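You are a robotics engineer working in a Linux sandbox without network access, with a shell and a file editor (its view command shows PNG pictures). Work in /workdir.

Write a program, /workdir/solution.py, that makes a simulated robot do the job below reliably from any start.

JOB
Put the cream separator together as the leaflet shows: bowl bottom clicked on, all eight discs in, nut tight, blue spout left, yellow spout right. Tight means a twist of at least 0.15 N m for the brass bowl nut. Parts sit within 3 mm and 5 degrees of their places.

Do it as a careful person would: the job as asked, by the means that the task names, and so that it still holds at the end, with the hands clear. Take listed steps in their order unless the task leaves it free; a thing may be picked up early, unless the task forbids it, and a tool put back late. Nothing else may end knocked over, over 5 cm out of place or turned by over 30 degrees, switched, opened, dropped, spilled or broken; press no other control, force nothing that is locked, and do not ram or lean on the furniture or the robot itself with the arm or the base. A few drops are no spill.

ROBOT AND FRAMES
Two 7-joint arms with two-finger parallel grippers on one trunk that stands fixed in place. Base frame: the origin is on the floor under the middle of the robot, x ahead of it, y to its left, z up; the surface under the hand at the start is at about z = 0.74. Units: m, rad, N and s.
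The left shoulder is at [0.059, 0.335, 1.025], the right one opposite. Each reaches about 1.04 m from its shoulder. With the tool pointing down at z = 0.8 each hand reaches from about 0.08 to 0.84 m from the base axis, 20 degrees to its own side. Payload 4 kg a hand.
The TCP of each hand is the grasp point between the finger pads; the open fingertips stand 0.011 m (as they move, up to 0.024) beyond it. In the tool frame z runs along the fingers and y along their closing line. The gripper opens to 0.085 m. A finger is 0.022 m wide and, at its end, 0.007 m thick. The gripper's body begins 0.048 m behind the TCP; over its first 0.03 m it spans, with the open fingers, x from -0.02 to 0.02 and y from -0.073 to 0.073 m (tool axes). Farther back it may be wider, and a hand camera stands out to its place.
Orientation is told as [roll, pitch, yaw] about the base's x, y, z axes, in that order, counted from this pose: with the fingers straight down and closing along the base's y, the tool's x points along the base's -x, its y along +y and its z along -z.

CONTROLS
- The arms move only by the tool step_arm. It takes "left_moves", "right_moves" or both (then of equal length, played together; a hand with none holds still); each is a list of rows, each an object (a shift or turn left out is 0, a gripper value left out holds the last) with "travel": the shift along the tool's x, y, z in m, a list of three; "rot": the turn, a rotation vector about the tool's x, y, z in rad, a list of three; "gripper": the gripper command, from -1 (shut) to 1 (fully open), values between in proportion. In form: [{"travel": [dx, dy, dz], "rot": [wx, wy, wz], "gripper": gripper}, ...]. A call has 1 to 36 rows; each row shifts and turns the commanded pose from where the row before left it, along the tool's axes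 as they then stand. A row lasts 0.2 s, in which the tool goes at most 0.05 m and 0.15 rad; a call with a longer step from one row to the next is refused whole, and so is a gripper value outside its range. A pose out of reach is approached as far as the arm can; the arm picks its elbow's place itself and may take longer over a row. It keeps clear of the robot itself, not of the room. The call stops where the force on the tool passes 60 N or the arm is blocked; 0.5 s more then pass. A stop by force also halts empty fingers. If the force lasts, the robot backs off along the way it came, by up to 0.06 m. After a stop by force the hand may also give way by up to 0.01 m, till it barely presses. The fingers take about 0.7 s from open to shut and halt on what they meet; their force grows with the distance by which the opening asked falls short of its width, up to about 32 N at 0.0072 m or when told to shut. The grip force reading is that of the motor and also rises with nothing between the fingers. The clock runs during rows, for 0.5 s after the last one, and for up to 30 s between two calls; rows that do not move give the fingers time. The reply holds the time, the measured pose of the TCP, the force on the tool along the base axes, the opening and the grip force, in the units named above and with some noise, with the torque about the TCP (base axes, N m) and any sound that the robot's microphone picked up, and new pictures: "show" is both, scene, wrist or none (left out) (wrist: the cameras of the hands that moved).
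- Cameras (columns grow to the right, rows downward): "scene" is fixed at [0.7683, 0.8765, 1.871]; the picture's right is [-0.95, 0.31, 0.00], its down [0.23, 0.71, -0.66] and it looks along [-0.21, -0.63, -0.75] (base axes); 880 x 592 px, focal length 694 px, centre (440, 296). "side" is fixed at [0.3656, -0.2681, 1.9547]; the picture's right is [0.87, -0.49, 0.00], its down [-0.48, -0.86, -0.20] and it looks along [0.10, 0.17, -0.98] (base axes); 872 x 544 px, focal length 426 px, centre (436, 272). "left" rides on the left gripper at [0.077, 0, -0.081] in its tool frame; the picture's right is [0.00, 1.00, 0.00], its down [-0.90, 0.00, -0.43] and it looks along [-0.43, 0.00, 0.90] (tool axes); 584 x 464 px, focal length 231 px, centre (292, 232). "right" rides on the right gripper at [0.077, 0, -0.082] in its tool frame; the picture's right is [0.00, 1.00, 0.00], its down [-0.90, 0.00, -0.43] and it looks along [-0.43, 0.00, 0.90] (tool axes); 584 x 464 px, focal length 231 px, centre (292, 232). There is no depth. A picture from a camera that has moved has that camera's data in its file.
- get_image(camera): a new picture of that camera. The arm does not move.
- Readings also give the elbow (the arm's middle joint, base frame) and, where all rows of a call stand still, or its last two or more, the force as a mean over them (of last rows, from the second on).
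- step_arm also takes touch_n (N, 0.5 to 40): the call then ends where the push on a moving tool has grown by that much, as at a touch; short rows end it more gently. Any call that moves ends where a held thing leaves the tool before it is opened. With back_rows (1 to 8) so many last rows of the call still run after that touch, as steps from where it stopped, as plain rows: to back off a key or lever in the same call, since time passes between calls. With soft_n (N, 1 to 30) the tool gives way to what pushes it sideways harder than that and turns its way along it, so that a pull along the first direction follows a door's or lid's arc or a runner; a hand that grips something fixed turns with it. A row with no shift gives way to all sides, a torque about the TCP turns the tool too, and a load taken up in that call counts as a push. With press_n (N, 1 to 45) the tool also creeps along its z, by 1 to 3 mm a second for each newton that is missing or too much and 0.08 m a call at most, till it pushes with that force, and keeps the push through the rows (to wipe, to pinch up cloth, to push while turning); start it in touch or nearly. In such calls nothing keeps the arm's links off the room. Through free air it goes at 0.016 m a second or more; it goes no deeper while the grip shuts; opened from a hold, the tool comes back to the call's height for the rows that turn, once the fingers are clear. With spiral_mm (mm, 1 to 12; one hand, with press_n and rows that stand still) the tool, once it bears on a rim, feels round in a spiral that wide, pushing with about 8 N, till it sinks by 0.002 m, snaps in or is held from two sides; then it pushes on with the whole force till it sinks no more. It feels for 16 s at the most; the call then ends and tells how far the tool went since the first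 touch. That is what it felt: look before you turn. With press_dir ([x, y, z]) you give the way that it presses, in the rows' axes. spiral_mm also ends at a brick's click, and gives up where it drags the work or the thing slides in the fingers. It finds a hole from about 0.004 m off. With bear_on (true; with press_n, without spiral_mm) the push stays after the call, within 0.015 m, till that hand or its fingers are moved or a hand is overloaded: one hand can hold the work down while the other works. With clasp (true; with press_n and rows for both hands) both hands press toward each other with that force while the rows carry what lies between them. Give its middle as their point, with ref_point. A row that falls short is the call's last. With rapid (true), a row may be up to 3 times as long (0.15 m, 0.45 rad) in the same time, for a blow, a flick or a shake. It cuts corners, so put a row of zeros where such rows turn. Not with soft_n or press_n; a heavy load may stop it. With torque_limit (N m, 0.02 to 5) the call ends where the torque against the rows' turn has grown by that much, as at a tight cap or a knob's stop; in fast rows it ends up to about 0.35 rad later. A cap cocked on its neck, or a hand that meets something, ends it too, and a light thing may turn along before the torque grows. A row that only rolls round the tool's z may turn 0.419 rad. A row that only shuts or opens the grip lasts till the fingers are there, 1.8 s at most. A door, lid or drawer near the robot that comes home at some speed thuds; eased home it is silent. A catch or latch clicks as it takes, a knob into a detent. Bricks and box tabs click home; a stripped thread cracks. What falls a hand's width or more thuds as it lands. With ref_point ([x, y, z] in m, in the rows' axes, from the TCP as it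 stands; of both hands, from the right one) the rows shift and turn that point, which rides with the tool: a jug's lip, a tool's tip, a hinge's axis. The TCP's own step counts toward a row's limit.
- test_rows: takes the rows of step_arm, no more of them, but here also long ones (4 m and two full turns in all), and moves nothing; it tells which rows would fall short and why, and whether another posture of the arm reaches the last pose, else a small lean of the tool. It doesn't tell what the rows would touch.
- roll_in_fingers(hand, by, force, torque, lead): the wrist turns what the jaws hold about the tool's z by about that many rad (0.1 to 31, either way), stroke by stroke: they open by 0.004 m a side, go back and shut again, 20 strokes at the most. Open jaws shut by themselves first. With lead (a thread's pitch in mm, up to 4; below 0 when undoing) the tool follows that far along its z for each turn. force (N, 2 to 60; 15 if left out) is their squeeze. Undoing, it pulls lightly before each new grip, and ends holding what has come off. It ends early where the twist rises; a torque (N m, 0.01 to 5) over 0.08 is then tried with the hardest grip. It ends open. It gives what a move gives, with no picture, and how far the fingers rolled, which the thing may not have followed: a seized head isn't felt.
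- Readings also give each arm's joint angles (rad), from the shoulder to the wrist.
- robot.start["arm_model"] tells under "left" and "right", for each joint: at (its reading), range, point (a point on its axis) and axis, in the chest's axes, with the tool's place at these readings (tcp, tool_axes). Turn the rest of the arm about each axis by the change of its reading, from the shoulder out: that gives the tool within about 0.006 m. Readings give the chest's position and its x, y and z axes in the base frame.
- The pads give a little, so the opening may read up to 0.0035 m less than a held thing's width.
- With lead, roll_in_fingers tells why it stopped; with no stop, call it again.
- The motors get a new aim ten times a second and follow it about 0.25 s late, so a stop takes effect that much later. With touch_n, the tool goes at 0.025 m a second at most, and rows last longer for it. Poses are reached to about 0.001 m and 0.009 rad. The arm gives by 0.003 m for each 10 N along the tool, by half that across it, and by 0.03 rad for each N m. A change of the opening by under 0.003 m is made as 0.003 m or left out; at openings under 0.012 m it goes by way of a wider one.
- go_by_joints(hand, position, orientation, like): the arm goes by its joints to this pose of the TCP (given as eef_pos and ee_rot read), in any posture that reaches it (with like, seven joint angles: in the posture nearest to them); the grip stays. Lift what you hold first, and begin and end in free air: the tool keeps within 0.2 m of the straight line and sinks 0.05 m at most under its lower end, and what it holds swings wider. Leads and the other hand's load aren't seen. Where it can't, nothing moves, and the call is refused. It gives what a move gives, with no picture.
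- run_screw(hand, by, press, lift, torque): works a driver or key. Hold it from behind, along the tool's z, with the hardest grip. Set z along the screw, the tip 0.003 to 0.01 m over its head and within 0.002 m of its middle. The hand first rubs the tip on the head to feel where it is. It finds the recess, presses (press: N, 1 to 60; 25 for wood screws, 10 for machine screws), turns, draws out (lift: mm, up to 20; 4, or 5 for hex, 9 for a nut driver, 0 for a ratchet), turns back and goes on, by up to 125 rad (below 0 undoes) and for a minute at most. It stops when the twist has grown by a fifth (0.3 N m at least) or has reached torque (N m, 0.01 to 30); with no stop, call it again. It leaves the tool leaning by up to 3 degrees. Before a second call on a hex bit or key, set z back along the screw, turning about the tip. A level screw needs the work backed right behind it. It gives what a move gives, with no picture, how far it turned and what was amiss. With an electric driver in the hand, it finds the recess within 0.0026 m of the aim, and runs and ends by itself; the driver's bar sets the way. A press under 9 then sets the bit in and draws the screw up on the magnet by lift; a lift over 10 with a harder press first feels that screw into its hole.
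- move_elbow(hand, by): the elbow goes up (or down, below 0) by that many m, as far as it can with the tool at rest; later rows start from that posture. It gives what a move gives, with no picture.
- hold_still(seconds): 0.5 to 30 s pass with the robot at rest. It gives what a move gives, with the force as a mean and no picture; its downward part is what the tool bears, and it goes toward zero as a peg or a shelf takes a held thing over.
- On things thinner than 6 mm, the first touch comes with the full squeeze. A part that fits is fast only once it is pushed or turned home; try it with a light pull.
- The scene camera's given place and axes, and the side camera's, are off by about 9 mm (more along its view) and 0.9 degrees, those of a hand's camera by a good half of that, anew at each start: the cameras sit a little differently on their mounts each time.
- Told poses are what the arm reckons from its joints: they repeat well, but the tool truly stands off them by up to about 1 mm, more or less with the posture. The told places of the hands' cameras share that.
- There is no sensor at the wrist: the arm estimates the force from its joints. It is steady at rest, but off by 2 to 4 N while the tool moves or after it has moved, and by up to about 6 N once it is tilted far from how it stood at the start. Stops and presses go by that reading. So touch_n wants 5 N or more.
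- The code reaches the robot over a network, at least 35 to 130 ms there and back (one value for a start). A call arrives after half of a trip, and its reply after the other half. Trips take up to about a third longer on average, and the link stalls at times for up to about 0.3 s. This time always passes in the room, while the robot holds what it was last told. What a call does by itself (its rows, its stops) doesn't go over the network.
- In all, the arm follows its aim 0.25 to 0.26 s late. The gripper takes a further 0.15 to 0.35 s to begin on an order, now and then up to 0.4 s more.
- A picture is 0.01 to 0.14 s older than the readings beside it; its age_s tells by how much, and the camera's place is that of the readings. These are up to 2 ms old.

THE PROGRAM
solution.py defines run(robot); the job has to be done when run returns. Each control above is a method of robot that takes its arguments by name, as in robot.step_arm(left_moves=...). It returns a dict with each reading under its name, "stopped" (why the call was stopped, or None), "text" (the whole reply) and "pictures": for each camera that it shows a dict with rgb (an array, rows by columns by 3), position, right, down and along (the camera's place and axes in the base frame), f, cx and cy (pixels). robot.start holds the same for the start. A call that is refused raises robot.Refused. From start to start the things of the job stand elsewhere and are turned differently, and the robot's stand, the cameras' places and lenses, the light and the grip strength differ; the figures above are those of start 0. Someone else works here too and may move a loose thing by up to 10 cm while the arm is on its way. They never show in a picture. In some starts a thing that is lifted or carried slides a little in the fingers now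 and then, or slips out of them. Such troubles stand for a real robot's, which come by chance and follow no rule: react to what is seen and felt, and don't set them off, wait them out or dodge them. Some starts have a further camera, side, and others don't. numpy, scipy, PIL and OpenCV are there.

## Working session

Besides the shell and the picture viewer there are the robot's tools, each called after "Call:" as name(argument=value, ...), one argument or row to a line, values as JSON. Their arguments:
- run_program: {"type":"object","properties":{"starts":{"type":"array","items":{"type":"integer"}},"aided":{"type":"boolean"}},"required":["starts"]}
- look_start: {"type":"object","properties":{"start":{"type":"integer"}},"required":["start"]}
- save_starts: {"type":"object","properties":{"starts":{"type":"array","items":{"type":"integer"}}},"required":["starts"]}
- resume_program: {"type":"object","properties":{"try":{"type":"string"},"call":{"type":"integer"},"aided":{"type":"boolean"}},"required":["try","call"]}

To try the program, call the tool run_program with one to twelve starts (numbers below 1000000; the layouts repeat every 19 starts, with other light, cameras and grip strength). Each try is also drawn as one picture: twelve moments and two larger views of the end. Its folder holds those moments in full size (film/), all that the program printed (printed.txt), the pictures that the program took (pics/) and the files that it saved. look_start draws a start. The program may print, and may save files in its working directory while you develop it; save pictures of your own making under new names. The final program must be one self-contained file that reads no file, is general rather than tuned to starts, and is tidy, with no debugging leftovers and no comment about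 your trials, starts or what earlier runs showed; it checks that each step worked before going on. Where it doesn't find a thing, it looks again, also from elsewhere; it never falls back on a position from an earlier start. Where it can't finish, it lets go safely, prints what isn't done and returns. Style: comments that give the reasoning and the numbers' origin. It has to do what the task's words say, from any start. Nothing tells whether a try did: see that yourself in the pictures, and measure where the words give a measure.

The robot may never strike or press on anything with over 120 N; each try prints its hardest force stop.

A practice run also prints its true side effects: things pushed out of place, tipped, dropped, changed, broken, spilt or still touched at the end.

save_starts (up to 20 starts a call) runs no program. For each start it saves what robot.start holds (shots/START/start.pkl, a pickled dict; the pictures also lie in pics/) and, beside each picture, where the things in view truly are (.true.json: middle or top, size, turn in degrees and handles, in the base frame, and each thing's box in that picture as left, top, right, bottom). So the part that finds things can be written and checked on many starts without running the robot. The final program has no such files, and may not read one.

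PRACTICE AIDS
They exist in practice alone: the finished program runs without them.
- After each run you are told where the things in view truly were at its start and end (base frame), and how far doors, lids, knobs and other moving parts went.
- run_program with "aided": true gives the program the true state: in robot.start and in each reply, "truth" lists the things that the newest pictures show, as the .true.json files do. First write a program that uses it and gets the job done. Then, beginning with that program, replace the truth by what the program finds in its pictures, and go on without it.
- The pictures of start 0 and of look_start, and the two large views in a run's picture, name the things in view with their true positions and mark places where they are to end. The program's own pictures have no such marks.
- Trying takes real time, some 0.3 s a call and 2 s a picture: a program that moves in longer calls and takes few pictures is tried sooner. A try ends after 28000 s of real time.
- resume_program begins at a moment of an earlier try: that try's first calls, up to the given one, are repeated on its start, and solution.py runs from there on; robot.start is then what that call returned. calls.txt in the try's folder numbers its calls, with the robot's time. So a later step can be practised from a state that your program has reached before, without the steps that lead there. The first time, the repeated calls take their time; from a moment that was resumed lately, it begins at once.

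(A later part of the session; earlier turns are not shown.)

```bash
cd /workdir; cat src/7_job.py
```

```text
# ---------------------------------------------------------------------------------------------
# The job
# ---------------------------------------------------------------------------------------------

# Where the left hand first looks from (x, y, z, facing and lean in degrees); the right one
# mirrors it. All are higher than the leaflet, the highest thing. The last two face sideways,
# which tells a shifted camera from shifted things.
SURVEY = [(0.40, 0.52, 1.05, 20, 10), (0.36, 0.28, 1.04, 0, 10), (0.55, 0.44, 1.05, 15, 25),
          (0.56, 0.18, 1.05, -15, 25), (0.50, -0.02, 1.05, -30, 20), (0.48, 0.0, 1.04, -130, 5),
          (0.48, 0.02, 1.04, 70, 5)]
NUT_TWIST = 0.4  # N m: well over the 0.15 asked for, and the fingers still hold it
THREAD = 1.5  # mm, the pitch of the nut
OFF_AXIS = 1.9 * MM  # the 3 mm that the job allows, less twice the error of seeing it
OFF_TURN = 3 * DEG  # likewise for a spout's 5 degrees


@dataclass
class Progress:
    """How far the present step has come."""

    aside: bool = False  # whether the part is only to be put out of the way for now
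    placed: Thing = None  # let go in its seat, and not yet found good
    failures: int = 0  # since the part was last picked up
    remedies: int = 0  # for a part that didn't sit well
    dead_ends: int = 0  # searches that didn't find the part, and plans that found no way
    bias: tuple = (0, 0, 0)  # of the aim, after the part has hung on a rim

    @property
    def strict(self):
        """Whether to insist on a clear sight of the part. A dark one before the dark base gives none."""
        return self.failures < 2


class Job:
    def __init__(self, robot):
        self.robot, readings = robot, dict(robot.start)
        self.hands = [Hand(robot, readings, side) for side in ("left", "right")]
        self.scene = None
        self.missing = []  # things that aren't where they were believed to be
        self.sought = False  # whether all of these have been looked for
        self.to_do, self.now = list(STEPS), Progress()
        self.tight = False  # the nut
        self.doubts = []  # parts that are in, but don't seem to sit well

    # ----- Getting about -----

    def park(self, hand):
        if hand.twisted:  # on the way there the tool turns with the arm, which spares the last joint
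            turned = lean_and_facing(hand.pose)[1] + hand.bearing(hand.home) - hand.bearing(hand.pose)
            self.travel(hand, posture(place(hand.home), turned))
            hand.unfold()
        elif norm(place(hand.pose) - place(hand.home)) > 20 * MM:
            self.travel(hand, hand.home)

    def make_way(self, hand):
        """Send the other hand home, and unfold this one if it has to be and can."""
        self.park(*without(self.hands, hand))
        if hand.twisted and hand.load is None:
            self.park(hand)

    def can_follow(self, hand, goals):
        self.make_way(hand)  # the robot counts the other arm as in the way
        return hand.can_follow(goals)

    def go(self, hand, goal):
        """Take the hand to a pose by a way that is clear."""
        self.make_way(hand)
        self.travel(hand, goal)

    def travel(self, hand, goal):
        way = hand.load and self.scene.low_route(hand, goal)
        if not (way and hand.can_follow(way)):
            way = self.scene.route(hand, hand.pose, goal, hand.opening, hand.load, hand.grip)
        try:
            if way is None:
                raise Trouble(f"no clear way for the {hand.side} hand")
            hand.glide(*way, step=0.03 if hand.load else 0.045)
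        except Trouble as trouble:
            if "left the tool" not in str(trouble):
                self.scene.refused.append((hand, goal))
            raise

    def look_at(self, hand, thing, like, distance=0.14):
        """A view of the thing from a pose like the given one; None if the arm gets to none."""
        self.make_way(hand)
        for tool in islice(self.scene.viewpoints(hand, thing, like, distance + 1.2 * thing.kind.bound), 6):
            way = self.scene.route(hand, hand.pose, tool, hand.opening)
            if way and hand.can_follow(way):
                self.travel(hand, tool)
                return hand.look()
        return None

    def look_round(self, hand, thing, like):
        """Views of the thing, more of them each time: the first like that pose, then from the sides."""
        views, sides = [], posture(thing.middle + 0.1 * UP, lean_and_facing(like)[1] + np.array([80, -80]) * DEG)
        for pose in (like, *sides[np.argsort(hand.strain(sides))]):
            view = self.look_at(hand, thing, pose)
            if view:
                views.append(view)
                yield views
        if not views:
            self.scene.refused.append((hand, like))
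            raise Trouble(f"the {hand.side} hand can't get a view of the {thing.kind.name}")

    # ----- Finding things -----

    def survey(self):
        """Take pictures of the whole table."""
        for hand in self.hands:
            hand.unfold()
        views = []
        for hand in self.hands:
            for x, y, z, facing, lean in SURVEY:
                hand.glide(posture((x, hand.sign * y, z), hand.sign * facing * DEG, lean * DEG))
                views.append(hand.look())
            hand.glide(raised(hand.pose, 0.04), hand.home)
        return views

    def take_stock(self, views):
        """Find the table, the things on it, and how the hand cameras truly sit."""
        table = Colours(views).table()
        for hand in self.hands:
            own = [view for view in views if view.hand is hand]
            own.sort(key=lambda view: -view.paints[view.free, PAINTS["green"]].sum(dtype=float))
            base = next((found for view in own for found in find([BASE], [view], [], table)), None)
            if base is None:
                raise Trouble(f"the {hand.side} camera doesn't show the base")
            adjust([base], own, [0.02, 0.02, 0, 0, 0, 0], reaches=(28, 10, 4, 2), hand=hand)
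            for view in own:
                view.mask_fingers()
        table = Colours(views).table()
        wanted = [BASE, LEAFLET, STAND, REST] + [step.kind for step in STEPS]
        things = find(wanted, views, [], table)
        for hand in self.hands:
            marks = [replace(thing) for thing in things if not thing.lies and thing.kind not in (RING, LEAFLET)]
            adjust(marks, [view for view in views if view.hand is hand], [3 * MM, 3 * MM, 0, 0, 0, 0],
                   marks, (4, 2, 1.5, 1.5), hand=hand)
        things += find(wanted, views, things, table)  # the truer mounts may bring out more
        if BASE in wanted:
            raise Trouble("the base isn't to be seen")
        self.scene = Scene(table, things)
        for thing in things:
            thing.fitted = thing.kind is BASE
            settle(thing, best_views(thing, views, 8), things)
        self.missing = [Thing(kind, self.scene.seat(STEPS[0], 0)) for kind in wanted if kind in GRIPS]

    def search(self):
        """Look for what is missing: first where it was, then all over the table."""
        middle, views, self.sought = self.scene.table.mean(0), [], True
        spots = [np.r_[middle + (corner - middle) * share, TABLE]
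                 for corner in self.scene.table for share in (0.25, 0.6)]
        last = place(self.missing[-1].pose) * (1, 1, 0) + TABLE * UP
        for number, spot in enumerate([last, last] + sorted(spots, key=lambda spot: norm(spot - last))):
            hand = min(self.hands, key=lambda hand: norm(spot - hand.shoulder))
            aside = (-1) ** number * (70 - 45 * self.now.dead_ends) * DEG  # each search sees it anew
            facing = np.arctan2(*(spot - hand.shoulder)[1::-1]) + aside
            view = self.look_at(hand, Thing(NUT, frame(origin=spot)), posture(spot, facing, 15 * DEG), 0.3)
            views += [view] if view else []
            if view and len(views) > 1:
                wanted = [thing.kind for thing in self.missing]
                for thing in find(wanted, views, self.scene.things, self.scene.table, fallen=True):
                    thing.strayed = True
                    settle(thing, best_views(thing, views), self.scene.things)
                    self.scene.things.append(thing)
                    self.missing.remove(next(other for other in self.missing if other.kind is thing.kind))
            if not self.missing:
                return

    def lose(self, thing):
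        self.scene.things.remove(thing)
        self.missing.append(thing)
        self.sought = False

    def gone(self, thing, view):
        """Whether the view shows that the thing is no longer where it was."""
        others = self.scene.but(thing)
        points = view.lines(thing, others)[0]
        if len(points) < 3 * FEW or fits(thing, [view], others, slides(thing, 4 * MM, MM)).max() > 0.3:
            return False
        # The black plug may show no edges, as in front of the dark base.
        return thing.kind is not PLUG or view.read(view.paints, view.project(points)[0])[:, PAINTS["table"]].mean() > 128

    def inspect(self, hand, thing, like):
        """Look at the thing from near by and correct its pose; its neighbours must be in place too."""
        views, others, believed = [], self.scene.but(thing), thing.pose
        for views in self.look_round(hand, thing, like):
            thing.pose = believed
            fit = locate(thing, views, others)
            # One view doesn't tell the height and the tilt.
            level = not (thing.propped or thing.strayed or thing.kind is RING)
            if fit > SURE and (len(views) > 1 or fit > PLAIN and level):
                break
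        if fit < (SURE if self.now.strict else FAINT):
            self.lose(thing)
        for other in others:
            if other.kind in GRIPS and not other.fitted and norm(other.middle - thing.middle) < 0.2 \
                    and views[0].read(views[0].free, views[0].project(other.skin)[0]).all() \
                    and self.gone(other, views[0]):
                self.lose(other)
        if self.missing and not self.sought:
            raise Trouble("not where it was: " + ", ".join(thing.kind.name for thing in self.missing))

    def seen_in_fingers(self, hand, view):
        """Correct the grip by the picture: a part may slide along the pads and turn between them."""
        seen = replace(hand.load, pose=view.tool @ inverse(hand.grip.pose))
        pads = view.tool @ shift(z=finger_reach(hand.opening) - 5 * MM)
        slips = [spread(12 * MM, 3 * MM), [0], np.arange(-9, 31, 3) * MM,
                 spread(6 * DEG, 3 * DEG), spread(24 * DEG, 3 * DEG), [0]]
        freedom, believed = [MM, MM, 0.8 * MM, 2 * DEG, 3 * DEG, DEG], seen.skin
        fit = refit(seen, [view], self.scene.but(hand.load), pads, slips, freedom)
        # The fingers hide much of a small part; a faint fit will do where it bears out the belief.
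        if fit < (FAINT if norm(seen.skin - believed).max() < 2.5 * MM else SURE):
            return False
        hand.load.pose, hand.grip = seen.pose, replace(hand.grip, pose=inverse(seen.pose) @ view.tool)
        return True

    def find_separator(self, views, kinds):
        """Correct the separator's place as this arm, standing so, sees its parts of these kinds."""
        parts = [thing for thing in self.scene.fitted() if thing.kind in kinds]
        whole, others = as_one(parts), without(self.scene.things, *parts)
        # A flat or partial view tells less than is known.
        views = [view for view in views if unit(view.eye - whole.middle)[2] > 0.7
                 and view.read(view.free, view.project(whole.skin)[0]).mean() > 0.3]
        seen = replace(whole)
        adjust([seen], views, [1.5 * MM, 1.5 * MM, 0, 0, 0, 0], others, (4, 2, 1.5, 1.5))
        if match(seen, views, others) > 0.3:
            change = seen.pose @ inverse(whole.pose)
            for thing in self.scene.fitted():
                thing.pose = change @ thing.pose

    # ----- Picking and placing -----

    def choose(self, thing, step, holder=None, to_seat=True):
        """The best leg whose way is clear and within the arm's reach; none if there is none."""
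        for margin in MARGINS:
            self.scene.margin = margin
            for leg in Planner(self.scene, thing, step).options(self.hands, holder, to_seat and not self.now.aside):
                hand, grip = leg.hand, replace(leg.grip, pose=inverse(thing.pose) @ leg.start)
                lifted = raised(leg.start, self.scene.lift(thing))
                way = self.scene.route(hand, lifted, raised(leg.end, leg.hover), grip.width, thing, grip)
                lead = [] if holder else [raised(leg.start, 3 * LIFT), leg.start, lifted]
                if way and self.can_follow(hand, lead + way + [leg.end]):
                    return leg
        self.scene.margin = MARGINS[0]
        return None

    def take(self, step):
        """Pick up a part for the step and give the hand that has it; none if it has to be planned anew."""
        for thing in sorted(self.scene.loose(step.kind), key=self.scene.off_axis):
            leg = self.choose(thing, step)
            if leg:
                break
        else:
            self.lose(thing)  # it may lie otherwise than believed
            self.now.dead_ends += 1
            raise Trouble(f"no way is found to pick up the {step.kind.name}")
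        hand, grip, planned = leg.hand, leg.grip, thing.pose
        self.inspect(hand, thing, leg.start)
        if norm(thing.skin - moved(planned, thing.kind.skin)).max() > 4 * MM:
            return None
        tool = thing.pose @ inverse(planned) @ leg.start
        before, close = frame(origin=np.outer([LIFT, 4 * MM], grip.way_out(thing))) @ tool
        hand.set_jaws(grip.gap)
        self.go(hand, before)
        hand.hit(before)
        if self.gone(thing, hand.look()):
            self.lose(thing)
            raise Trouble(f"the {thing.kind.name} has been moved")
        if hand.glide(close, step=0.01, touch_n=15):
            hand.glide(before, step=0.012)
            raise Trouble(f"the fingers met something on the way to the {thing.kind.name}")
        if thing.kind is DISC and grip.width < 30 * MM:
            # Its neck is only 5 mm high, and fingers that have less than all of it ride over it.
            # So they close in first, and then bear lightly on the shoulder as they shut.
            hand.hit(raised(tool, 3 * MM))
            hand.set_jaws(grip.width + 3.5 * MM)
            hand.glide(raised(tool, -1.3 * MM), step=2 * MM)
        else:
            hand.hit(tool)
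        hand.set_jaws(0)
        if not hand.shut_on(grip):
            opening = hand.opening
            hand.set_jaws(grip.gap)
            hand.glide(before, step=0.012)
            raise Trouble(f"the fingers shut to {opening / MM:.0f} mm, which isn't the {thing.kind.name}")
        hand.load, hand.grip, hand.taken_at = thing, replace(grip, pose=inverse(thing.pose) @ tool), tool
        thing.propped = thing.strayed = False
< truncated lines 288-390 >
...ef cost(choice):
            room = self.scene.room(raised(choice[1], np.array([0, 0.02])), 0, thing)
            return self.scene.strain(choice[0], raised(choice[1], 0.02)) + 9 * ramp(room, 3 * MM, 0)

        return min(product(self.hands, tools), key=cost)

    @property
    def clicks(self):
        return sum(hand.heard.count("snap") for hand in self.hands)

    def click(self, thing):
        """Press the bowl bottom's tube, or the nut on it, with shut fingertips till the catch is heard."""
        end, before = moved(thing.pose, UP[None] * thing.kind.height)[0] + finger_reach(0) * UP, self.clicks
        hand, tool = self.handiest(posture(end, np.arange(12) * 30 * DEG), thing)
        hand.set_jaws(0)
        self.go(hand, raised(tool, 0.02))
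        hand.hit(raised(tool, 0.01))
        hand.glide(raised(tool, -4 * MM), step=2 * MM, touch_n=7)
        for force in (20, 30, 38, 45):
            if self.clicks == before:
                hand.step([{}] * 6, press_n=force)
        hand.glide(raised(hand.pose, LIFT), step=0.012)

    def nudge(self, ring, seen):
        """Push the ring's high side inward with a fingertip, till it drops off the bowl's rim."""
        outward = unit(-axis(seen.pose) * (1, 1, 0))
        # The fingertip is 7 mm thick; it passes 2 mm over the rim, till its far face is 4 mm inside that.
        tip = place(ring.pose) + (41 * outward + 8.3 * UP) * MM
        facings, leans = lattice(np.arctan2(*outward[1::-1]) + np.array([-90, 90]) * DEG, [30 * DEG, 45 * DEG]).T
        hand, tool = self.handiest(posture(tip, facings, leans) @ shift(11 * MM, 0, -finger_reach(0)), ring)
        outside = shift(*14 * MM * outward) @ tool
        hand.set_jaws(0)
        self.go(hand, raised(outside, 0.02))
        hand.hit(outside)
        hand.glide(tool, step=2 * MM, touch_n=7)
        hand.glide(outside, raised(outside, LIFT), step=0.012)

    def stir(self, disc):
        """Take the first disc by its neck and bear on it in small circles, so that its edge finds
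        the inside of the ring. It isn't lifted: at a tilt it would jam on the tube."""
        grip, shares = SEATED_DISC_GRIP, np.arange(1, 36) / 35
        # 1.8 mm take up its play round the tube, whichever way the aim is off; 2.5 mm press with 10 N.
        circles = shift(1.8 * MM * np.cos(6 * np.pi * shares), 1.8 * MM * np.sin(6 * np.pi * shares), -2.5 * MM * shares)
        hand, tool = self.handiest(disc.pose @ spin(np.arange(12) * 30 * DEG) @ grip.pose, disc)
        hand.set_jaws(grip.gap)
        self.go(hand, raised(tool, 0.02))
        hand.hit(raised(tool, 0.01))
        if not hand.glide(tool, step=2 * MM, touch_n=15):
            hand.set_jaws(0)
            if hand.shut_on(grip):
                hand.step(rows_between(np.array([hand.pose, *circles @ hand.pose, raised(hand.pose, -2.5 * MM)])))
            hand.set_jaws(grip.slack)
        hand.glide(raised(hand.pose, 8 * MM), raised(hand.pose, LIFT), step=0.012)

    def tighten(self, hand, nut):
        """Run the nut down its thread till the wrist feels the twist. One that has got tight too
        high up sits cocked, and is first turned back."""
        turns, self.tight = [-1] * self.tight + [2] * 4, False  # the thread is five turns long
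        for count in turns:
            if hand.load is None:
                # The fingertips may sink by two turns' lead in a call, and must stay clear of the hood.
                tips = place(nut.pose) + (2 + 2 * THREAD) * MM * UP
                tool = posture(tips + finger_reach(29.4 * MM) * UP, lean_and_facing(hand.pose)[1])
                if norm(place(tool) - place(hand.pose)) > 10 * MM:
                    hand, tool = self.handiest(tool @ spin(np.arange(12) * 30 * DEG), nut)
                    hand.set_jaws(43 * MM)
                    self.go(hand, raised(tool, LIFT))
                hand.hit(tool)
            hand.load = hand.grip = None
            stop = hand.call("roll_in_fingers", hand=hand.side, by=2 * np.pi * count, force=15,
                             torque=NUT_TWIST if count > 0 else 2 * NUT_TWIST, lead=np.sign(count) * THREAD)
            if stop and count > 0:
                break
        hand.glide(raised(hand.pose, LIFT), step=0.012)
        if "torque asked for" not in stop:
            raise Trouble(f"the nut didn't get tight: {stop}")
        self.tight = True

    def sight(self, hand, step):
        """Look at a spout from just outside its pipe. Give it, and how far it is turned from its place."""
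        spout = next(thing for thing in self.scene.fitted() if thing.kind is step.kind)
        self.travel(hand, spout.pose @ PIPE_GRIPS[step.kind].pose @ shift(z=-2 * LIFT))
        views, others = [hand.look()], self.scene.but(spout)
        adjust([spout], views, [1.5 * MM, 1.5 * MM, 0, 0, 0, 0], others, (4, 2, 1.5, 1.5))
        if fit_of(spout, views, others) < FAINT:
            raise Trouble(f"the {step.kind.name}'s pipe isn't seen")
        return spout, wrap(heading(spout.pose) - step.facing * DEG)

    def turn_spout(self, hand, step):
        """Take a spout by its pipe, turn it to its place, and keep hold of it."""
        (spout, turned), grip = self.sight(hand, step), PIPE_GRIPS[step.kind]
        if hand.glide(spout.pose @ grip.pose @ shift(z=-4 * MM), step=0.01, touch_n=10):
            raise Trouble(f"the fingers met something on the way to the {step.kind.name}'s pipe")
        hand.hit(spout.pose @ grip.pose)
        hand.set_jaws(0)
        if not hand.shut_on(grip):
            raise Trouble(f"the fingers haven't got the {step.kind.name}'s pipe")
        spout.pose = spout.pose @ spin(-turned)
        hand.glide(spout.pose @ grip.pose, step=2 * MM)
        hand.hit(spout.pose @ grip.pose)

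    def true_up(self):
        """Turn the spouts back where letting go of the parts above has turned them; tell whether they
        stand right. Each hand takes the pipe on its side, so that one spout doesn't drag the other."""
        pairs, gap = list(zip(self.hands, [step for step in STEPS if step.facing])), PIPE_GRIPS[BLUE].gap
        for hand in self.hands:
            self.park(hand)
            hand.set_jaws(gap)
        for tries_left in range(3, -1, -1):
            try:
                if all(abs(self.sight(*pair)[1]) < OFF_TURN for pair in pairs):
                    return True
                for pair in pairs if tries_left else ():
                    self.turn_spout(*pair)
            except Trouble as trouble:
                print(f"spouts: {trouble}")
            for hand in self.hands[::-1]:
                hand.set_jaws(gap)
                if self.scene.room(hand.pose, gap) < 15 * MM:
                    hand.glide(hand.pose @ shift(z=-2 * LIFT), step=0.012)
        return False

    # ----- The steps -----

    def nearest(self, thing):
        return min(self.hands, key=lambda hand: norm(place(hand.pose) - thing.middle))

    def check(self, thing, step):
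        """Look at a part in its seat. Give it as it is seen, if it is, and whether it sits well."""
        hand, others = self.nearest(thing), self.scene.but(thing)
        like = posture(place(hand.pose), lean_and_facing(hand.pose)[1]) if step is FIRST_DISC else hand.pose
        offsets = [spread(2 * MM, 2 * MM)] * 2 + [np.arange(-2, 11, 2) * MM] + [spread(12 * DEG, 3 * DEG)] * 2 + [[0]]
        freedom = [1.5 * MM, 1.5 * MM, 2 * MM, 4 * DEG, 4 * DEG, 5 * DEG * thing.aimed]
        for views in self.look_round(hand, thing, like):
            if thing.kind in (BLUE, YELLOW) or step is FIRST_DISC:  # the bowl shows well, and marks the axis
                self.find_separator(views, [BOTTOM, HOOD, NUT])
            seen = replace(thing)
            refit(seen, views, others, thing.pose, offsets, freedom)
            fit, turned = fit_of(seen, views, others), heading(inverse(thing.pose) @ seen.pose)
            # The seats centre the parts, so one that is amiss hangs on a rim, 5 mm high or more on
            # one side.
            good = fit > SURE and (seen.skin - thing.skin)[:, 2].max() < 3.5 * MM \
                and abs(turned) * thing.aimed < OFF_TURN
            self.report(thing, seen, fit, views)
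            if good and len(views) > 1:  # one view hides a tilt toward the camera
                break
        if fit <= SURE:
            return None, False
        hung = step is FIRST_DISC and hanging(thing, views, others)
        return hung or seen, good and not hung

    def release(self, thing, step):
        thing.pose, thing.fitted, self.now.placed = self.scene.seat(step, step.seat), True, thing

    def bring(self, step):
        """Go on with bringing the step's part to its seat; tell whether it has been set down instead."""
        hand = next((hand for hand in self.hands if hand.load), None)
        if hand is None:
            if self.missing and not (self.sought and self.scene.loose(step.kind)):
                self.search()
                self.now.dead_ends += not self.scene.loose(step.kind)
                return False
            hand, self.now.failures = self.take(step), 0
            if hand is None:
                return False
        thing = hand.load
        leg = self.choose(thing, step, hand, to_seat=self.now.failures < 4)
        if leg is None:
            self.put_back(hand)
            self.now.dead_ends += 1
            raise Trouble(f"no way is found to carry the {step.kind.name} on")
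        if leg.rest is not None:
            self.set_down(hand, leg)
            return True
        self.insert(hand, leg, step)
        self.release(thing, step)
        if step.kind is NUT:
            self.tighten(hand, thing)
        else:
            self.let_go(hand, hand.grip.slack)
            hand.glide(raised(hand.pose, 8 * MM), raised(hand.pose, LIFT), step=0.012)
        return False

    def mend(self, step, thing, seen):
        """Do what helps a part that doesn't sit well. Most are taken up again."""
        if step.kind is RING:
            self.nudge(thing, seen)
        elif step is FIRST_DISC:
            self.stir(thing)
        elif step.kind is NUT:
            if not self.tight:  # the bowl turns with the nut if it has come off its catch
                self.click(seen)
            self.tighten(self.nearest(thing), thing)
        else:
            thing.pose, thing.fitted, thing.propped, self.now.placed = seen.pose, False, True, None

    def finish(self, step):
        """Check the part that was let go, and mend what is amiss; tell whether the step is done."""
        thing = self.now.placed
        thing.pose = self.scene.seat(step, step.seat)
        seen, good = self.check(thing, step)
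        fast = {BOTTOM: self.clicks > 0, NUT: self.tight}.get(step.kind)
        if seen is None and not fast:
            self.now.placed = None
            self.lose(thing)
            raise Trouble(f"the {step.kind.name} isn't seen in its seat")
        if step.kind is NUT:
            good = fast and (good or self.now.remedies > 0)
        if step is FIRST_DISC:  # it so often falls onto the ring's edge that it is stirred in any case
            good = good and self.now.remedies > 0
        if good and step.host:
            thing.pose = shift(*seen.middle[:2], thing.pose[2, 3]) @ spin(heading(seen.pose))
            if self.scene.off_axis(thing) > OFF_AXIS and self.now.remedies < 2 and step.kind is not PLUG:
                good, self.now.bias = False, self.now.bias - 0.6 * self.scene.offset(thing)
        if not good and self.now.remedies < {BOTTOM: 0 if fast else 4, NUT: 2}.get(step.kind, 4):
            self.now.remedies += 1
            self.mend(step, thing, seen)
            return False
        if step.kind is BOTTOM and not fast:
            self.click(seen)
            if not self.clicks:
                raise Trouble("the bowl bottom didn't click")
        if not good:
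            self.doubts.append(step.kind.name)
        return True

    def recover(self, step):
        """After trouble: see what the fingers still hold, and take them straight up into free air."""
        self.now.failures += 1
        for hand in self.hands:
            load = hand.load
            if load is not None:
                hand.call("hold_still", seconds=1.0)
                if not hand.shut_on(hand.grip) and hand.opening < hand.grip.width:
                    hand.load = hand.grip = None
                    if self.scene.off_axis(load) < 6 * MM:  # it may have fallen into its seat
                        self.release(load, step)
                    else:
                        self.lose(load)
                    hand.set_jaws(30 * MM)
            elif hand.opening > 0.5 * MM and hand.reading("finger_force") > 10:  # they have got hold of something
                hand.set_jaws(max(hand.opening + 10 * MM, 12.5 * MM))
            if hand.load is not None:
                hand.glide(raised(hand.pose, self.scene.lift(load)), step=0.012)
            elif self.scene.room(hand.pose, hand.opening) < 8 * MM or hand.pose[2, 3] < TABLE + 0.06:
                hand.glide(raised(hand.pose, LIFT), step=0.012)

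    def do(self, step, aside=False):
        """Carry the step through, or only put its part aside; tell whether that worked."""
        troubled, self.now = False, Progress(aside)
        for _ in range(30):
            if self.now.dead_ends > 3:
                break
            try:
                if troubled:
                    self.recover(step)
                troubled = False
                if self.finish(step) if self.now.placed else self.bring(step) and aside:
                    return True
            except Trouble as trouble:
                print(f"{step.kind.name}: {trouble}")
                troubled = True
        return False

    def assemble(self):
        self.take_stock(self.survey())
        while self.to_do:
            step = self.to_do[0]
            for later in hemmed_in(self.scene, self.to_do, self.hands) if step.kind is BLUE else ():
                self.do(later, aside=True)
            if not self.do(step):
                raise Trouble(f"the {step.kind.name} couldn't be put in")
            self.to_do.pop(0)
        if not self.true_up():
            self.doubts.append("spouts")

    def leave(self):
        """Put down whatever is still held, and take the hands away."""
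        for hand in sorted(self.hands, key=lambda hand: hand.load is None) if self.scene else ():
            try:
                if hand.load is not None:
                    self.put_back(hand)
                self.park(hand)
            except Trouble as trouble:
                print(f"The {hand.side} hand stays where it is: {trouble}")


def run(robot):
    job = Job(robot)
    try:
        job.assemble()
        print("The separator is put together.", *(f"The {name} may not sit well." for name in job.doubts))
    except Trouble as trouble:
        print(f"Gave up: {trouble}. Not done: " + ", ".join(step.kind.name for step in job.to_do))
    job.leave()
```

```bash
cd /workdir; sed -n 280,395p src/7_job.py
```

```text
        hand.set_jaws(0)
        if not hand.shut_on(grip):
            opening = hand.opening
            hand.set_jaws(grip.gap)
            hand.glide(before, step=0.012)
            raise Trouble(f"the fingers shut to {opening / MM:.0f} mm, which isn't the {thing.kind.name}")
        hand.load, hand.grip, hand.taken_at = thing, replace(grip, pose=inverse(thing.pose) @ tool), tool
        thing.propped = thing.strayed = False
        hand.glide(raised(tool, self.scene.lift(thing)), step=0.012)
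        if not self.seen_in_fingers(hand, hand.look()) and self.now.strict:
            self.put_back(hand)
            self.lose(thing)
            raise Trouble(f"the {thing.kind.name} isn't seen in the fingers")
        return hand

    def let_go(self, hand, opening):
        hand.load = hand.grip = None
        hand.set_jaws(opening)

    def put_back(self, hand):
        """Put whatever the fingers hold where they took it."""
        over = raised(hand.taken_at, self.scene.lift(Thing(hand.load.kind, hand.taken_at @ inverse(hand.grip.pose))))
        if norm(place(over) - place(hand.pose)) > 20 * MM:
            self.go(hand, over)
        self.lower(hand, hand.taken_at)
        self.let_go(hand, hand.grip.gap)
        hand.glide(raised(hand.pose, LIFT), step=0.012)

    def lower(self, hand, tool):
        """Go down to the tool pose; tell whether something was met first."""
        # 2 mm a row keeps the push under 10 N more, though a stop comes a quarter second late.
        for goal, row in ((raised(tool, 10 * MM), 4 * MM), (tool, 2 * MM)):
            if hand.pose[2, 3] > goal[2, 3] and hand.glide(goal, step=row, touch_n=7):
                return True
        return False

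    def set_down(self, hand, leg):
        """Put the load on the table where the leg ends."""
        load, goal = hand.load, leg.end @ inverse(hand.grip.pose)
        self.go(hand, raised(leg.end, LIFT))
        self.seen_in_fingers(hand, hand.look())
        tool = goal @ hand.grip.pose
        hand.hit(raised(tool, LIFT / 2))
        self.lower(hand, raised(tool, -2 * MM))
        hand.glide(raised(hand.pose, 1.5 * MM))  # fingers that press would drag it as they open
        load.pose = leg.rest
        self.let_go(hand, hand.grip.gap)
        back = raised(hand.pose @ shift(z=-1.5 * LIFT), 5 * MM)  # from under a part that falls upright
        hand.glide(back, raised(back, LIFT), step=0.008)

    def aim(self, hand, step, axes, height):
        """See the load and its host in one picture, and bring the load so high over its seat.
        Give the tool's pose for the end of the way down."""
        view = hand.look()
        if not self.seen_in_fingers(hand, view):
            raise Trouble(f"the {step.kind.name} isn't seen in the fingers")
        self.find_separator([view], [BASE, *GRIPS] if step.host in (None, BASE) else [step.host])
        tool = frame(axes, place(self.scene.seat(step, step.stop)) + self.now.bias) @ hand.grip.pose
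        if norm(rotation_vector(inverse(view.tool) @ tool)) > 6 * DEG:
            raise Trouble(f"the {step.kind.name} has turned in the fingers")
        hand.hit(raised(tool, height))
        return tool

    def sink(self, hand, step, tool):
        """Lower the load to the tool pose. Where it bears on a rim, feel round till it goes in."""
        high = np.inf
        for _ in range(6):
            before, touched = high, self.lower(hand, raised(tool, -step.press * MM))
            high = hand.pose[2, 3] - tool[2, 3]
            if touched and before - 2 * MM < high > 3.5 * MM:  # a first touch may be the reading's noise
                hand.step([{}] * 2, press_n=8, spiral_mm=4, press_dir=(-hand.pose[2, :3]).tolist())
                if hand.pose[2, 3] - tool[2, 3] > high - 1.5 * MM:
                    break
                high = hand.pose[2, 3] - tool[2, 3]
                tool = raised(frame(tool[:3, :3], place(hand.pose)), -high)
            if high < 3.5 * MM:
                return
        raise Trouble(f"the {step.kind.name} stays {high / MM:.0f} mm too high")

    def insert(self, hand, leg, step):
        """Carry the load over its seat, lower it in, and see that it is there."""
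        load, goal = hand.load, leg.end @ inverse(hand.grip.pose)
        # From a little to the side, the load doesn't hide its seat from the camera. The later discs
        # need less care than that, as the tube guides them.
        hover = raised(leg.end, leg.hover)
        away = unit((place(goal) - place(hover @ hand.camera)) * (1, 1, 0))
        for share in (0,) if step.kind is DISC and step is not FIRST_DISC else (1, 0.5, 0):
            aside = shift(*away * share * (load.kind.radius + 15 * MM)) @ hover
            if hand.strain(aside) < 2 and self.scene.room(aside, hand.opening, load, hand.grip) > 5 * MM:
                break
        self.go(hand, aside)
        tool = self.aim(hand, step, goal[:3, :3], leg.hover)
        if step.kind is RING:  # it has 1 mm of play in the bowl, so it is aimed again from close by
            self.lower(hand, raised(tool, 8 * MM))
            tool = self.aim(hand, step, goal[:3, :3], 8 * MM)
        self.sink(hand, step, tool)
        grip, strict = hand.grip, self.now.strict
        seen = self.seen_in_fingers(hand, hand.look())
        if (strict and not seen) or norm(place(load.pose) - place(self.scene.seat(step, step.stop))) > 5 * MM:
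            hand.grip = grip  # the seat's edges may have misled; a look in free air will tell
            raise Trouble(f"the {step.kind.name} isn't seen to have reached its seat")
        if strict and step.kind in (YELLOW, CHAMBER, TANK) and tilt(load.pose) > 2 * DEG:
            # Such a part tilts in the fingers when it hangs, without a force to be felt.
            self.now.bias = self.now.bias + MM * unit(axis(load.pose) * (1, 1, 0))
            raise Trouble(f"the {step.kind.name} hangs on the rim")

    # ----- Making fast -----

    def handiest(self, tools, thing):
        """Of the tool poses for shut fingers at the thing: the hand and the pose that suit best."""
        def cost(choice):
            room = self.scene.room(raised(choice[1], np.array([0, 0.02])), 0, thing)
            return self.scene.strain(choice[0], raised(choice[1], 0.02)) + 9 * ramp(room, 3 * MM, 0)

        return min(product(self.hands, tools), key=cost)
```

```bash
cd /workdir; cat src/6_plans.py
```

```text
# ---------------------------------------------------------------------------------------------
# Grips and seats
# ---------------------------------------------------------------------------------------------

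@dataclass(eq=False)
class Grip:
    pose: np.ndarray  # of the tool, in the part's frame
    width: float  # of what lies between the pads
    gap: float  # the opening for coming and going
    cost: float = 0.0
    rough: bool = False  # good only for putting the part on the table

    @property
    def slack(self):
        """The opening for letting go in the seat, where there is little room. The gripper gets to
        one under 12 mm only by way of a wider one."""
        return min(self.gap, max(self.width + 8 * MM, 12.5 * MM))

    def way_out(self, thing):
        """The direction from which the fingers come: above, or the open end of a lying part whose wall they take."""
        if thing.lies and self.width < 4 * MM:
            return -np.sign(self.pose[2, 2]) * axis(thing.pose)
        return UP


def grips(width, gap, height, leans, radius=0, flare=0, depth=0, inset=0, climb=0, cost=0):
    """The grips on one place of a part, best lean first (mm and degrees).

    The pads close across the axis, or on a wall at the radius that may flare outward. They meet the
    part at the height, and their ends reach past that by the depth. Where a leaning pad's lower
    corner would hit something, the pad touches nearer to that corner by the inset, or higher by up
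    to the climb.
    """
    found = []
    for (rank, lean), side in product(enumerate(leans), (-1, 1) if radius else (1,)):
        wall = shift(0, side * radius * MM, (height + climb * np.sin(lean * DEG)) * MM) \
            @ turn([-side * flare * DEG, 0, 0])
        for way in (1, -1) if lean else (1,):
            pads = shift(way * inset * (lean > 0) * MM, 0, depth * MM - finger_reach(width * MM))
            more = 0.3 * rank + (way < 0) * (lean / 45) ** 2  # the camera is best on top
            found.append(Grip(wall @ pitch(-way * lean * DEG) @ DOWN @ pads, width * MM, gap * MM, cost + more))
    return found


def turned_round(choices):
    """The grips all round a part whose turn matters, so that one grip means one turn."""
    return [replace(grip, pose=spin(angle * DEG) @ grip.pose) for grip in choices for angle in range(0, 360, 20)]


GRIPS = {
    BOTTOM: grips(15.6, 30, 58, (0, 25, 50), depth=9) + grips(15.6, 30, 54, (90, 80, 70, 100, 60, 108), depth=9),
    # The ring's seat is so near the tube that an upright finger's linkage would hit the tube.
    RING: grips(5, 12, 1.5, (45, 55, 35), radius=34.5, inset=11),
    # The fingertips stand on a disc's shoulder.
    DISC: grips(25.6, 40, 21, (0, 9, 15), climb=3),
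    TOP_DISC: grips(26, 40, 24, (0, 12, 25), climb=5),
    HOOD: grips(34, 48, 80, (0, 12, 25), climb=2),
    NUT: grips(29.4, 43, 1.5, (0, 15, 30), inset=6, climb=5),
    BLUE: turned_round(grips(3, 20, 84, (0, 15, 30), radius=56.5, depth=8)),
    YELLOW: turned_round(grips(3, 20, 25, (0, 15, 30), radius=56.5, depth=8)),
    CHAMBER: grips(3, 20, 32, (0, 15, 30), radius=56.5, depth=8),
    FLOAT: grips(15.6, 30, 14, (0, 15, 30), inset=6, climb=3),
    TANK: grips(2, 20, 55, (0, 15, 30), radius=68.5, flare=4.5, depth=10),
    PLUG: grips(21.6, 36, 70.5, (0, 15, 30, 45, 60, 85), depth=7),
}
# A part that has fallen over or stands hemmed in is taken across its widest, from any side. One that
# is too wide for that is taken by its foot ring or its rim, with a lean that lets the wrist turn it over.
ANY_LEAN = range(30, 181, 10)
FOOT_GRIPS = grips(2.5, 14, 2.7, (60, 67, 74), radius=53.2, flare=180, depth=5, inset=11)
ROUGH_GRIPS = {kind: [replace(grip, cost=1.0, rough=True) for grip in choices] for kind, choices in {
    DISC: grips(62, 76, 1, ANY_LEAN, depth=8),
    TOP_DISC: grips(62, 76, 1, ANY_LEAN, depth=8),
    HOOD: grips(74, 85, 35, ANY_LEAN, depth=12),
    NUT: grips(29.6, 43, 5, ANY_LEAN, depth=6),
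    BLUE: turned_round(grips(3, 20, 80, (45, 60), radius=56.5, depth=8, inset=8)
                       + grips(3, 20, 12, (40, 55), radius=47.5, flare=180, depth=8, inset=8)),
    YELLOW: turned_round(FOOT_GRIPS),
    CHAMBER: FOOT_GRIPS,
    FLOAT: grips(49.6, 63, 6, ANY_LEAN, depth=6),
    TANK: FOOT_GRIPS,
}.items()}

# At the foot of the tube, only a lean keeps the palm off the tube's end.
SEATED_DISC_GRIP = grips(25.6, 40, 21, (33,), inset=10, climb=3)[0]
# A spout in its seat is turned by its pipe, from outside; the lean keeps the camera off the tank.
PIPE_GRIPS = {kind: Grip(posture(place(kind.solids[0].pose @ shift(z=43 * MM)), np.pi, 60 * DEG), 16.6 * MM, 40 * MM)
              for kind in (BLUE, YELLOW)}


@dataclass
class Step:
    """A step of the leaflet. Heights are those of the part's foot over the table, in mm."""

    kind: Kind
    seat: float  # where it ends
    stop: float  # where the way down in the fingers ends
    press: float  # how much farther the hand is aimed, to make sure
    host: Kind = None  # what it sits on, if it does so loosely
    facing: float = 0.0  # degrees from ahead to the left, for a spout


FIRST_DISC = Step(DISC, 77, 87.5, 0)  # any lower, the tube's end would meet the palm
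STEPS = [
    Step(BOTTOM, 67, 68, 2),  # it rests on its catch till it is pressed
    Step(RING, 75, 79.5, 2),  # the outer finger meets the bowl's rim
    FIRST_DISC,
    Step(DISC, 83, 87.5, 0),
    *[Step(DISC, seat, seat, 2) for seat in range(89, 120, 6)],  # they stack 6 mm apart
    Step(TOP_DISC, 125, 125, 2),
    Step(HOOD, 80.5, 80.5, 2),
    Step(NUT, 169, 176.5, 2),  # it rests on the start of the thread
    # The rest sit loosely on each other, and a hand that still pressed would drag them as it opens.
    Step(BLUE, 60, 60, 0, BASE, facing=90),
    Step(YELLOW, 146, 146, 0, BLUE, facing=-90),
    Step(CHAMBER, 172, 172, 0, YELLOW),
    Step(FLOAT, 184.5, 184.5, 0, CHAMBER),
    Step(TANK, 206, 206, 0, CHAMBER),
    Step(PLUG, 215, 215, 0, TANK),
]


# ---------------------------------------------------------------------------------------------
# Planning
# ---------------------------------------------------------------------------------------------

FAR = 20 * MM  # room beyond this makes no difference
LIFT = 35 * MM  # of the straight way up from a grip
MARGINS = 6 * MM, 1 * MM  # round the hand's body: as a rule, and where there is no other way
EASY = 3.5  # the cost of a leg up to which it is better than going by way of a stop


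def room_among(things, points, needs=0.0):
    """The least room that the points have from the things, beyond what each needs."""
    needs = np.broadcast_to(needs, points.shape[:-1]).ravel()
    points, least = points.reshape(-1, 3), FAR
    points, needs = points[points[:, 2] < TABLE + 0.33], needs[points[:, 2] < TABLE + 0.33]
    for thing in things:
        near = ((points - thing.middle) ** 2).sum(1) < (thing.kind.bound + 1.5 * FAR) ** 2
        if near.any():
            least = min(least, (thing.distance(points[near]) - needs[near]).min())
    return least


class Scene:
    """What is known of the table and the things on it, and the ways between them."""

    def __init__(self, table, things):
        self.table, self.things = table, things
        self.base = next(thing for thing in things if thing.kind is BASE)
        self.refused = []  # (hand, tool pose) where an arm was blocked or fell short
        self.margin = MARGINS[0]

    def but(self, thing):
        return without(self.things, thing)

    def fitted(self):
        return [thing for thing in self.things if thing.fitted]

    def loose(self, kind):
        return [thing for thing in self.things if thing.kind is kind and not thing.fitted]

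    def top(self):
        """The height of the separator as far as it is built."""
        return max(thing.skin[:, 2].max() for thing in self.fitted())

    def seat(self, step, height):
        """The part's pose at a height. A loose one has 1.5 mm of play on its host; half of that
        is used to bring it nearer to the base's axis, so that offsets don't add up."""
        off = sum((self.offset(thing) for thing in self.fitted() if thing.kind is step.host), np.zeros(3))
        off -= unit(off) * min(norm(off), 0.7 * MM)
        return shift(*(place(self.base.pose) + off)[:2], TABLE + height * MM) @ spin(step.facing * DEG)

    def offset(self, thing):
        """The level way from the base's axis to the thing's middle."""
        return (thing.middle - self.base.middle) * (1, 1, 0)

    def off_axis(self, thing):
        return norm(self.offset(thing))

    def lift(self, thing):
        """How far the thing has to go straight up to be free of the separator, or of the table."""
        floor = self.top() + 12 * MM if self.off_axis(thing) < 20 * MM else TABLE + LIFT
        return max(floor - thing.skin[:, 2].min(), 0.0)

    def hand_points(self, opening):
        points, shares = hand_skin(round(opening, 3))
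        return points, self.margin * shares

    def room(self, tools, opening, load=None, grip=None):
        """The least room of the hand and its load at the tool poses, from the things and the wall."""
        points, needs = self.hand_points(opening)
        if grip is not None:
            carried = moved(inverse(grip.pose), load.kind.skin[::1 + len(load.kind.skin) // 500])
            points, needs = np.vstack([points, carried]), np.r_[needs, np.zeros(len(carried))]
        points = moved(tools, points)
        wall = self.table[:, 0].max() + FAR - points[..., 0].max()  # one may stand behind the table
        return min(wall, room_among(self.but(load), points, needs))

    def strain(self, hand, tools):
        """The arm's strain, and more near the poses that it has refused."""
        strain = hand.strain(tools)
        for other, pose in self.refused:
            if other is hand:
                unlike = norm((tools - pose)[..., :3, :3].reshape(*strain.shape, 9)) \
                    + norm(place(tools) - place(pose)) / 0.25
                strain = strain + 4 * ramp(unlike, 0.9, 0.0)
        return strain

    def route(self, hand, start, goal, opening, load=None, grip=None, least_room=3 * MM):
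        """The corners of the lowest way with good room: up, across and down. None if there is none."""
        heights = np.array([0, 20, 45, 75, 110, 150, 200, 260]) * MM

        def climbs(pose):
            """The heights over the pose that the hand gets to, and the room that it has there."""
            steps = np.arange(0, heights[-1] + MM, 15 * MM)
            free = [self.room(raised(pose, step), opening, load, grip) for step in steps]
            least = min(free[0], 4 * MM) - MM
            within = np.isfinite(hand.strain(raised(pose, heights)))
            return [height for height, fine in zip(heights, within | ~within[0])
                    if fine and min(free[:int(height / (15 * MM)) + 1]) > max(least, 0) or not height]

        ways = [[raised(start, up), raised(goal, over)] for up, over in product(climbs(start), climbs(goal))]
        ways.sort(key=lambda way: 4 * max(pose[2, 3] for pose in way) + sum(pose[2, 3] for pose in way))
        # An arm that is stretched far gains height by drawing in; one near its shoulder goes round it.
        ways += [[first, frame(last[:3, :3], middle), last] for first, last in ways
                 for middle in [hand.shoulder + WRIST_TO_TCP * axis(last)
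                                + 0.5 * unit(hand.wrist(first) + hand.wrist(last))]]
        rooms = []
        for way in ways:
            poses = hand.path(way[1:], 0.025, start=way[0])
            if hand.reaches(poses):
                rooms.append((self.room(poses, opening, load, grip), -len(rooms), way))
                if rooms[-1][0] > 10.5 * MM:
                    break
        if not rooms or max(rooms)[0] < least_room:
            return None
        corners = [start, *max(rooms)[2], goal]
        return [pose for before, pose in zip(corners, corners[1:]) if not np.allclose(before, pose)] or [goal]

    def low_route(self, hand, goal):
        """A route that keeps the load just over the table as far as the separator, and rises there
        over a bare spot: should it slip, it doesn't fall far or bounce off. None if there is none."""
        load, there = hand.load, replace(hand.load, pose=goal @ inverse(hand.grip.pose))
        heights = [thing.skin[:, 2].min() - TABLE for thing in (load, there)]
        if not heights[0] < 2 * LIFT < heights[1] - LIFT or axis(load.pose) @ axis(there.pose) < 0.85:
            return None
        gaps, bearings = lattice(np.array([15, 45, 80]) * MM, np.arange(12) * 30 * DEG).T
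        spots = place(self.base.pose @ spin(bearings) @ shift(BASE.radius + load.kind.radius + gaps))
        feet = frame(origin=spots - place(there.pose) + LIFT * UP) @ goal
        feet = feet[[inside(self.table, spot) > 0.12 and hand.strain(foot) < 2 for spot, foot in zip(spots, feet)]]
        costs = norm(place(feet) - place(hand.pose)) + 3 * norm((place(feet) - place(goal))[:, :2])
        ways = []
        for foot, cost in sorted(zip(feet, costs), key=lambda pair: pair[1]):
            if len(ways) < 4 and self.room(foot, hand.opening, load, hand.grip) > 12 * MM:
                along, up = (self.route(hand, *ends, hand.opening, load, hand.grip, 8 * MM)
                             for ends in ((hand.pose, foot), (foot, goal)))
                if along and up:
                    ways.append((cost + 4 * max(pose[2, 3] - foot[2, 3] for pose in along), along + up))
        return min(ways, key=lambda pair: pair[0])[1] if ways else None

    def viewpoints(self, hand, thing, like, distance):
        """Poses from which the camera has the thing clear of the fingers, nearest to "like" first."""
        sight = np.array([-np.sin(18 * DEG), 0, np.cos(18 * DEG)])  # the fingertips begin at 35 degrees
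        facings, leans, extras = lattice(np.arange(12) * 30 * DEG, np.array([-15, 0, 15, 30]) * DEG, [0, 0.06, 0.12]).T
        turned = posture(thing.middle, facings + lean_and_facing(like)[1], leans)
        tools = np.vstack([turned, [frame(like[:3, :3], thing.middle)]])
        extras = np.r_[extras, 0]
        tools = tools @ frame(origin=-place(hand.camera) - np.outer(distance + extras, sight))
        costs = self.strain(hand, tools) + 10 * extras + norm((tools - like)[:, :3, :3].reshape(-1, 9))
        top = thing.skin[thing.skin[:, 2] >= thing.middle[2]][::5]
        for index in np.argsort(costs)[:np.isfinite(costs).sum()]:
            if self.room(tools[index], hand.opening) > 12 * MM:
                eye = place(tools[index] @ hand.camera)
                hidden = np.any([other.hides(top, eye) for other in self.but(thing) if not thing.fitted], 0)
                if np.mean(hidden) < 0.25:
                    yield tools[index]

    def free_spots(self, thing, count):
        """Roomy places on the table, apart from each other, that both arms may get to."""
        spots = lattice(np.arange(0.3, 0.75, 0.02), np.arange(-0.4, 0.41, 0.02), [TABLE])
        radius = thing.kind.bound if thing.lies else thing.kind.radius
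        outlines = [other.footprint() for other in self.but(thing)]
        rooms = np.array([min(inside(self.table, spot), *(-inside(outline, spot) for outline in outlines))
                          for spot in spots]) - radius
        merits = np.minimum(rooms, 0.05) - 0.08 * norm(spots - (0.45, 0, TABLE)) \
            - 0.05 * ramp(norm(spots - place(self.base.pose)), 0.22, 0.12)  # the separator will grow
        merits[rooms < 10 * MM] = -np.inf
        chosen = []
        while len(chosen) < count and np.isfinite(merits.max()):
            chosen.append(spots[merits.argmax()])
            merits[norm(spots - chosen[-1]) < 0.08] = -np.inf
        return chosen


@dataclass
class Leg:
    """One pick and place: the tool's poses at both ends, and how far it rises over the second."""

    cost: float
    hand: Hand
    grip: Grip
    start: np.ndarray
    end: np.ndarray
    hover: float
    rest: np.ndarray = None  # where the thing comes to rest on the table; none if it ends in the seat


class Planner:
    """Weighs the ways to get one thing into its seat."""

    def __init__(self, scene, thing, step):
        self.scene, self.thing, self.step = scene, thing, step
        self.seat = scene.seat(step, step.stop)
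        self.fallen = tilt(thing.pose) > 40 * DEG
        self.known = {}

    def best_turn(self, hand, grip, pose, picking=False):
        """The cost and tool pose of the best turn of the grip about the thing at this pose."""
        key = hand, grip, pose.tobytes(), picking
            self.known[key] = min(self.turns(hand, grip, pose, picking), key=lambda pair: pair[0])

    def turns(self, hand, grip, pose, picking):
        yield np.inf, None
        there, seated = Thing(self.thing.kind, pose), pose is self.seat
        if seated and there.kind is NUT and tilt(grip.pose @ DOWN) > 10 * DEG:
            return  # the wrist has to turn the nut about its axis
        angles = np.arange(0, 360, 360 if there.kind.span else 15) * DEG
        tools = pose @ spin(angles) @ grip.pose
        strains = self.scene.strain(hand, tools) / 2 \
            + self.scene.strain(hand, raised(tools, self.scene.lift(there))) / 2
        points, needs = self.scene.hand_points(grip.gap)
        best, outward = np.inf, grip.way_out(there) if picking else UP
        for index in np.argsort(strains):
            if strains[index] >= best:
                break
            own = moved(tools[index], points)
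            # What is held already may be let go a little over the table.
            if (own[:, 2] - needs).min() < TABLE + (-5 if grip is hand.grip else 0.5) * MM:
                continue
            # The hand comes straight in, past whatever of the thing overhangs the grip.
            way = own + np.arange(8, 81, 8)[:, None, None] * MM * outward
            if picking and (room_among([there], own, needs) <= 0 or room_among([there], way, needs) < 3 * MM):
                continue
            heights = np.array([4, 20, 50] if seated else [0, 15, 35]) * MM
            room = self.scene.room(frame(origin=np.outer(heights, outward)) @ tools[index],
                                   grip.slack if seated else grip.gap, self.thing)
            if room > 0.7 * MM:
                cost = strains[index] + (1 if seated else 3) * ramp(room, 12 * MM, 0) ** 2
                best = min(best, cost)
                yield cost, tools[index]

    def legs(self, choices, start, goal):
        """The legs from one pose of the thing to another, cheapest first. No start: it is held."""
        found = []
        for hand, grip in choices:
            cost, first = (0.0, hand.pose) if start is None else self.best_turn(hand, grip, start, picking=True)
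            if np.isfinite(cost):
                more, last = self.best_turn(hand, grip, goal)
                if np.isfinite(more):
                    hover = self.scene.lift(Thing(self.thing.kind, goal))
                    found.append(Leg(cost + more + grip.cost, hand, grip, first, last, hover))
        return sorted(found, key=lambda leg: leg.cost)

    def stops(self):
        """Where the thing may wait on the table for another grip: its pose when let go, and at rest."""
        kind, (upright, *others) = self.thing.kind, self.thing.kind.rests()
        pairs = [(upright, upright)]
        if self.fallen:
            pairs += [(rest, rest) for rest in others if Thing(kind, rest).lies]
            # Let go on the edge of its foot, well short of the balance, it tips onto the foot. A wrist
            # that has turned it over has its camera below, and may have to stay a little higher.
            edge = shift(kind.skin[kind.skin[:, 2] < MM, 0].max())
            balance = np.arctan2(edge[0, 3], kind.skin[:, 2].mean())
            angles = np.arange(balance - 14 * DEG, 10 * DEG, -15 * DEG)
            tips = [(angle, 0) for angle in angles] + list(product(angles[:1], (15 * MM, 30 * MM)))
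            turns = spin(np.array([120, 180, 240] if kind.span else [0]) * DEG)
            for (angle, height), turned in product(tips, turns):
                pairs.append((raised(upright, height) @ edge @ pitch(angle) @ inverse(edge) @ turned, upright @ turned))
        for spot in self.scene.free_spots(self.thing, 3 if kind.span or self.fallen else 6):
            for pose, rest in pairs:
                for angle in range(0, 360, 45 if tilt(pose) > DEG else 120 if kind.span else 360):
                    where = shift(*spot[:2]) @ spin(angle * DEG)
                    yield where @ pose, where @ rest

    def options(self, hands, holder=None, to_seat=True):
        """The next legs that lead to the seat, the best first."""
        kind = self.thing.kind
        choices, start = list(product(hands, GRIPS[kind] + ROUGH_GRIPS.get(kind, []))), self.thing.pose
        if holder:
            choices, start = [(holder, holder.grip)], None
        direct = self.legs([choice for choice in choices if to_seat and not choice[1].rough], start, self.seat)
        easy = [leg for leg in direct if leg.cost < EASY]
        yield from easy[:6]
        others = direct[len(easy):][:4]
        onward = [choice for choice in product(hands, GRIPS[kind]) if np.isfinite(self.best_turn(*choice, self.seat)[0])]
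        for stop, rest in self.stops():
            for leg in self.legs(choices, start, stop)[:2]:
                seconds = self.legs(onward, rest, self.seat)
                if seconds or holder or tilt(rest) < tilt(self.thing.pose) - 20 * DEG:
                    fall = (stop - rest)[2] @ np.r_[kind.middle, 1]
                    more = 1 + fall / (12 * MM) + 2 * (tilt(stop) - tilt(rest)) + (seconds[0].cost if seconds else 20)
                    others.append(replace(leg, cost=leg.cost + more, rest=rest))
        yield from sorted(others, key=lambda leg: leg.cost)[:12]


def hemmed_in(scene, steps, hands):
    """Those of the steps whose parts would be hard to get at, once the parts before them are on."""
    future, found = Scene(scene.table, scene.things), []
    for step in steps:
        for thing in scene.loose(step.kind):
            planner = Planner(future, thing, step)
            legs = planner.legs(product(hands, GRIPS[step.kind]), thing.pose, planner.seat)
            if future.off_axis(thing) < 0.17 and not (legs and legs[0].cost < EASY):
                found.append(step)
            future.things = future.but(thing) + [Thing(step.kind, planner.seat, fitted=True)]
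    return found
```

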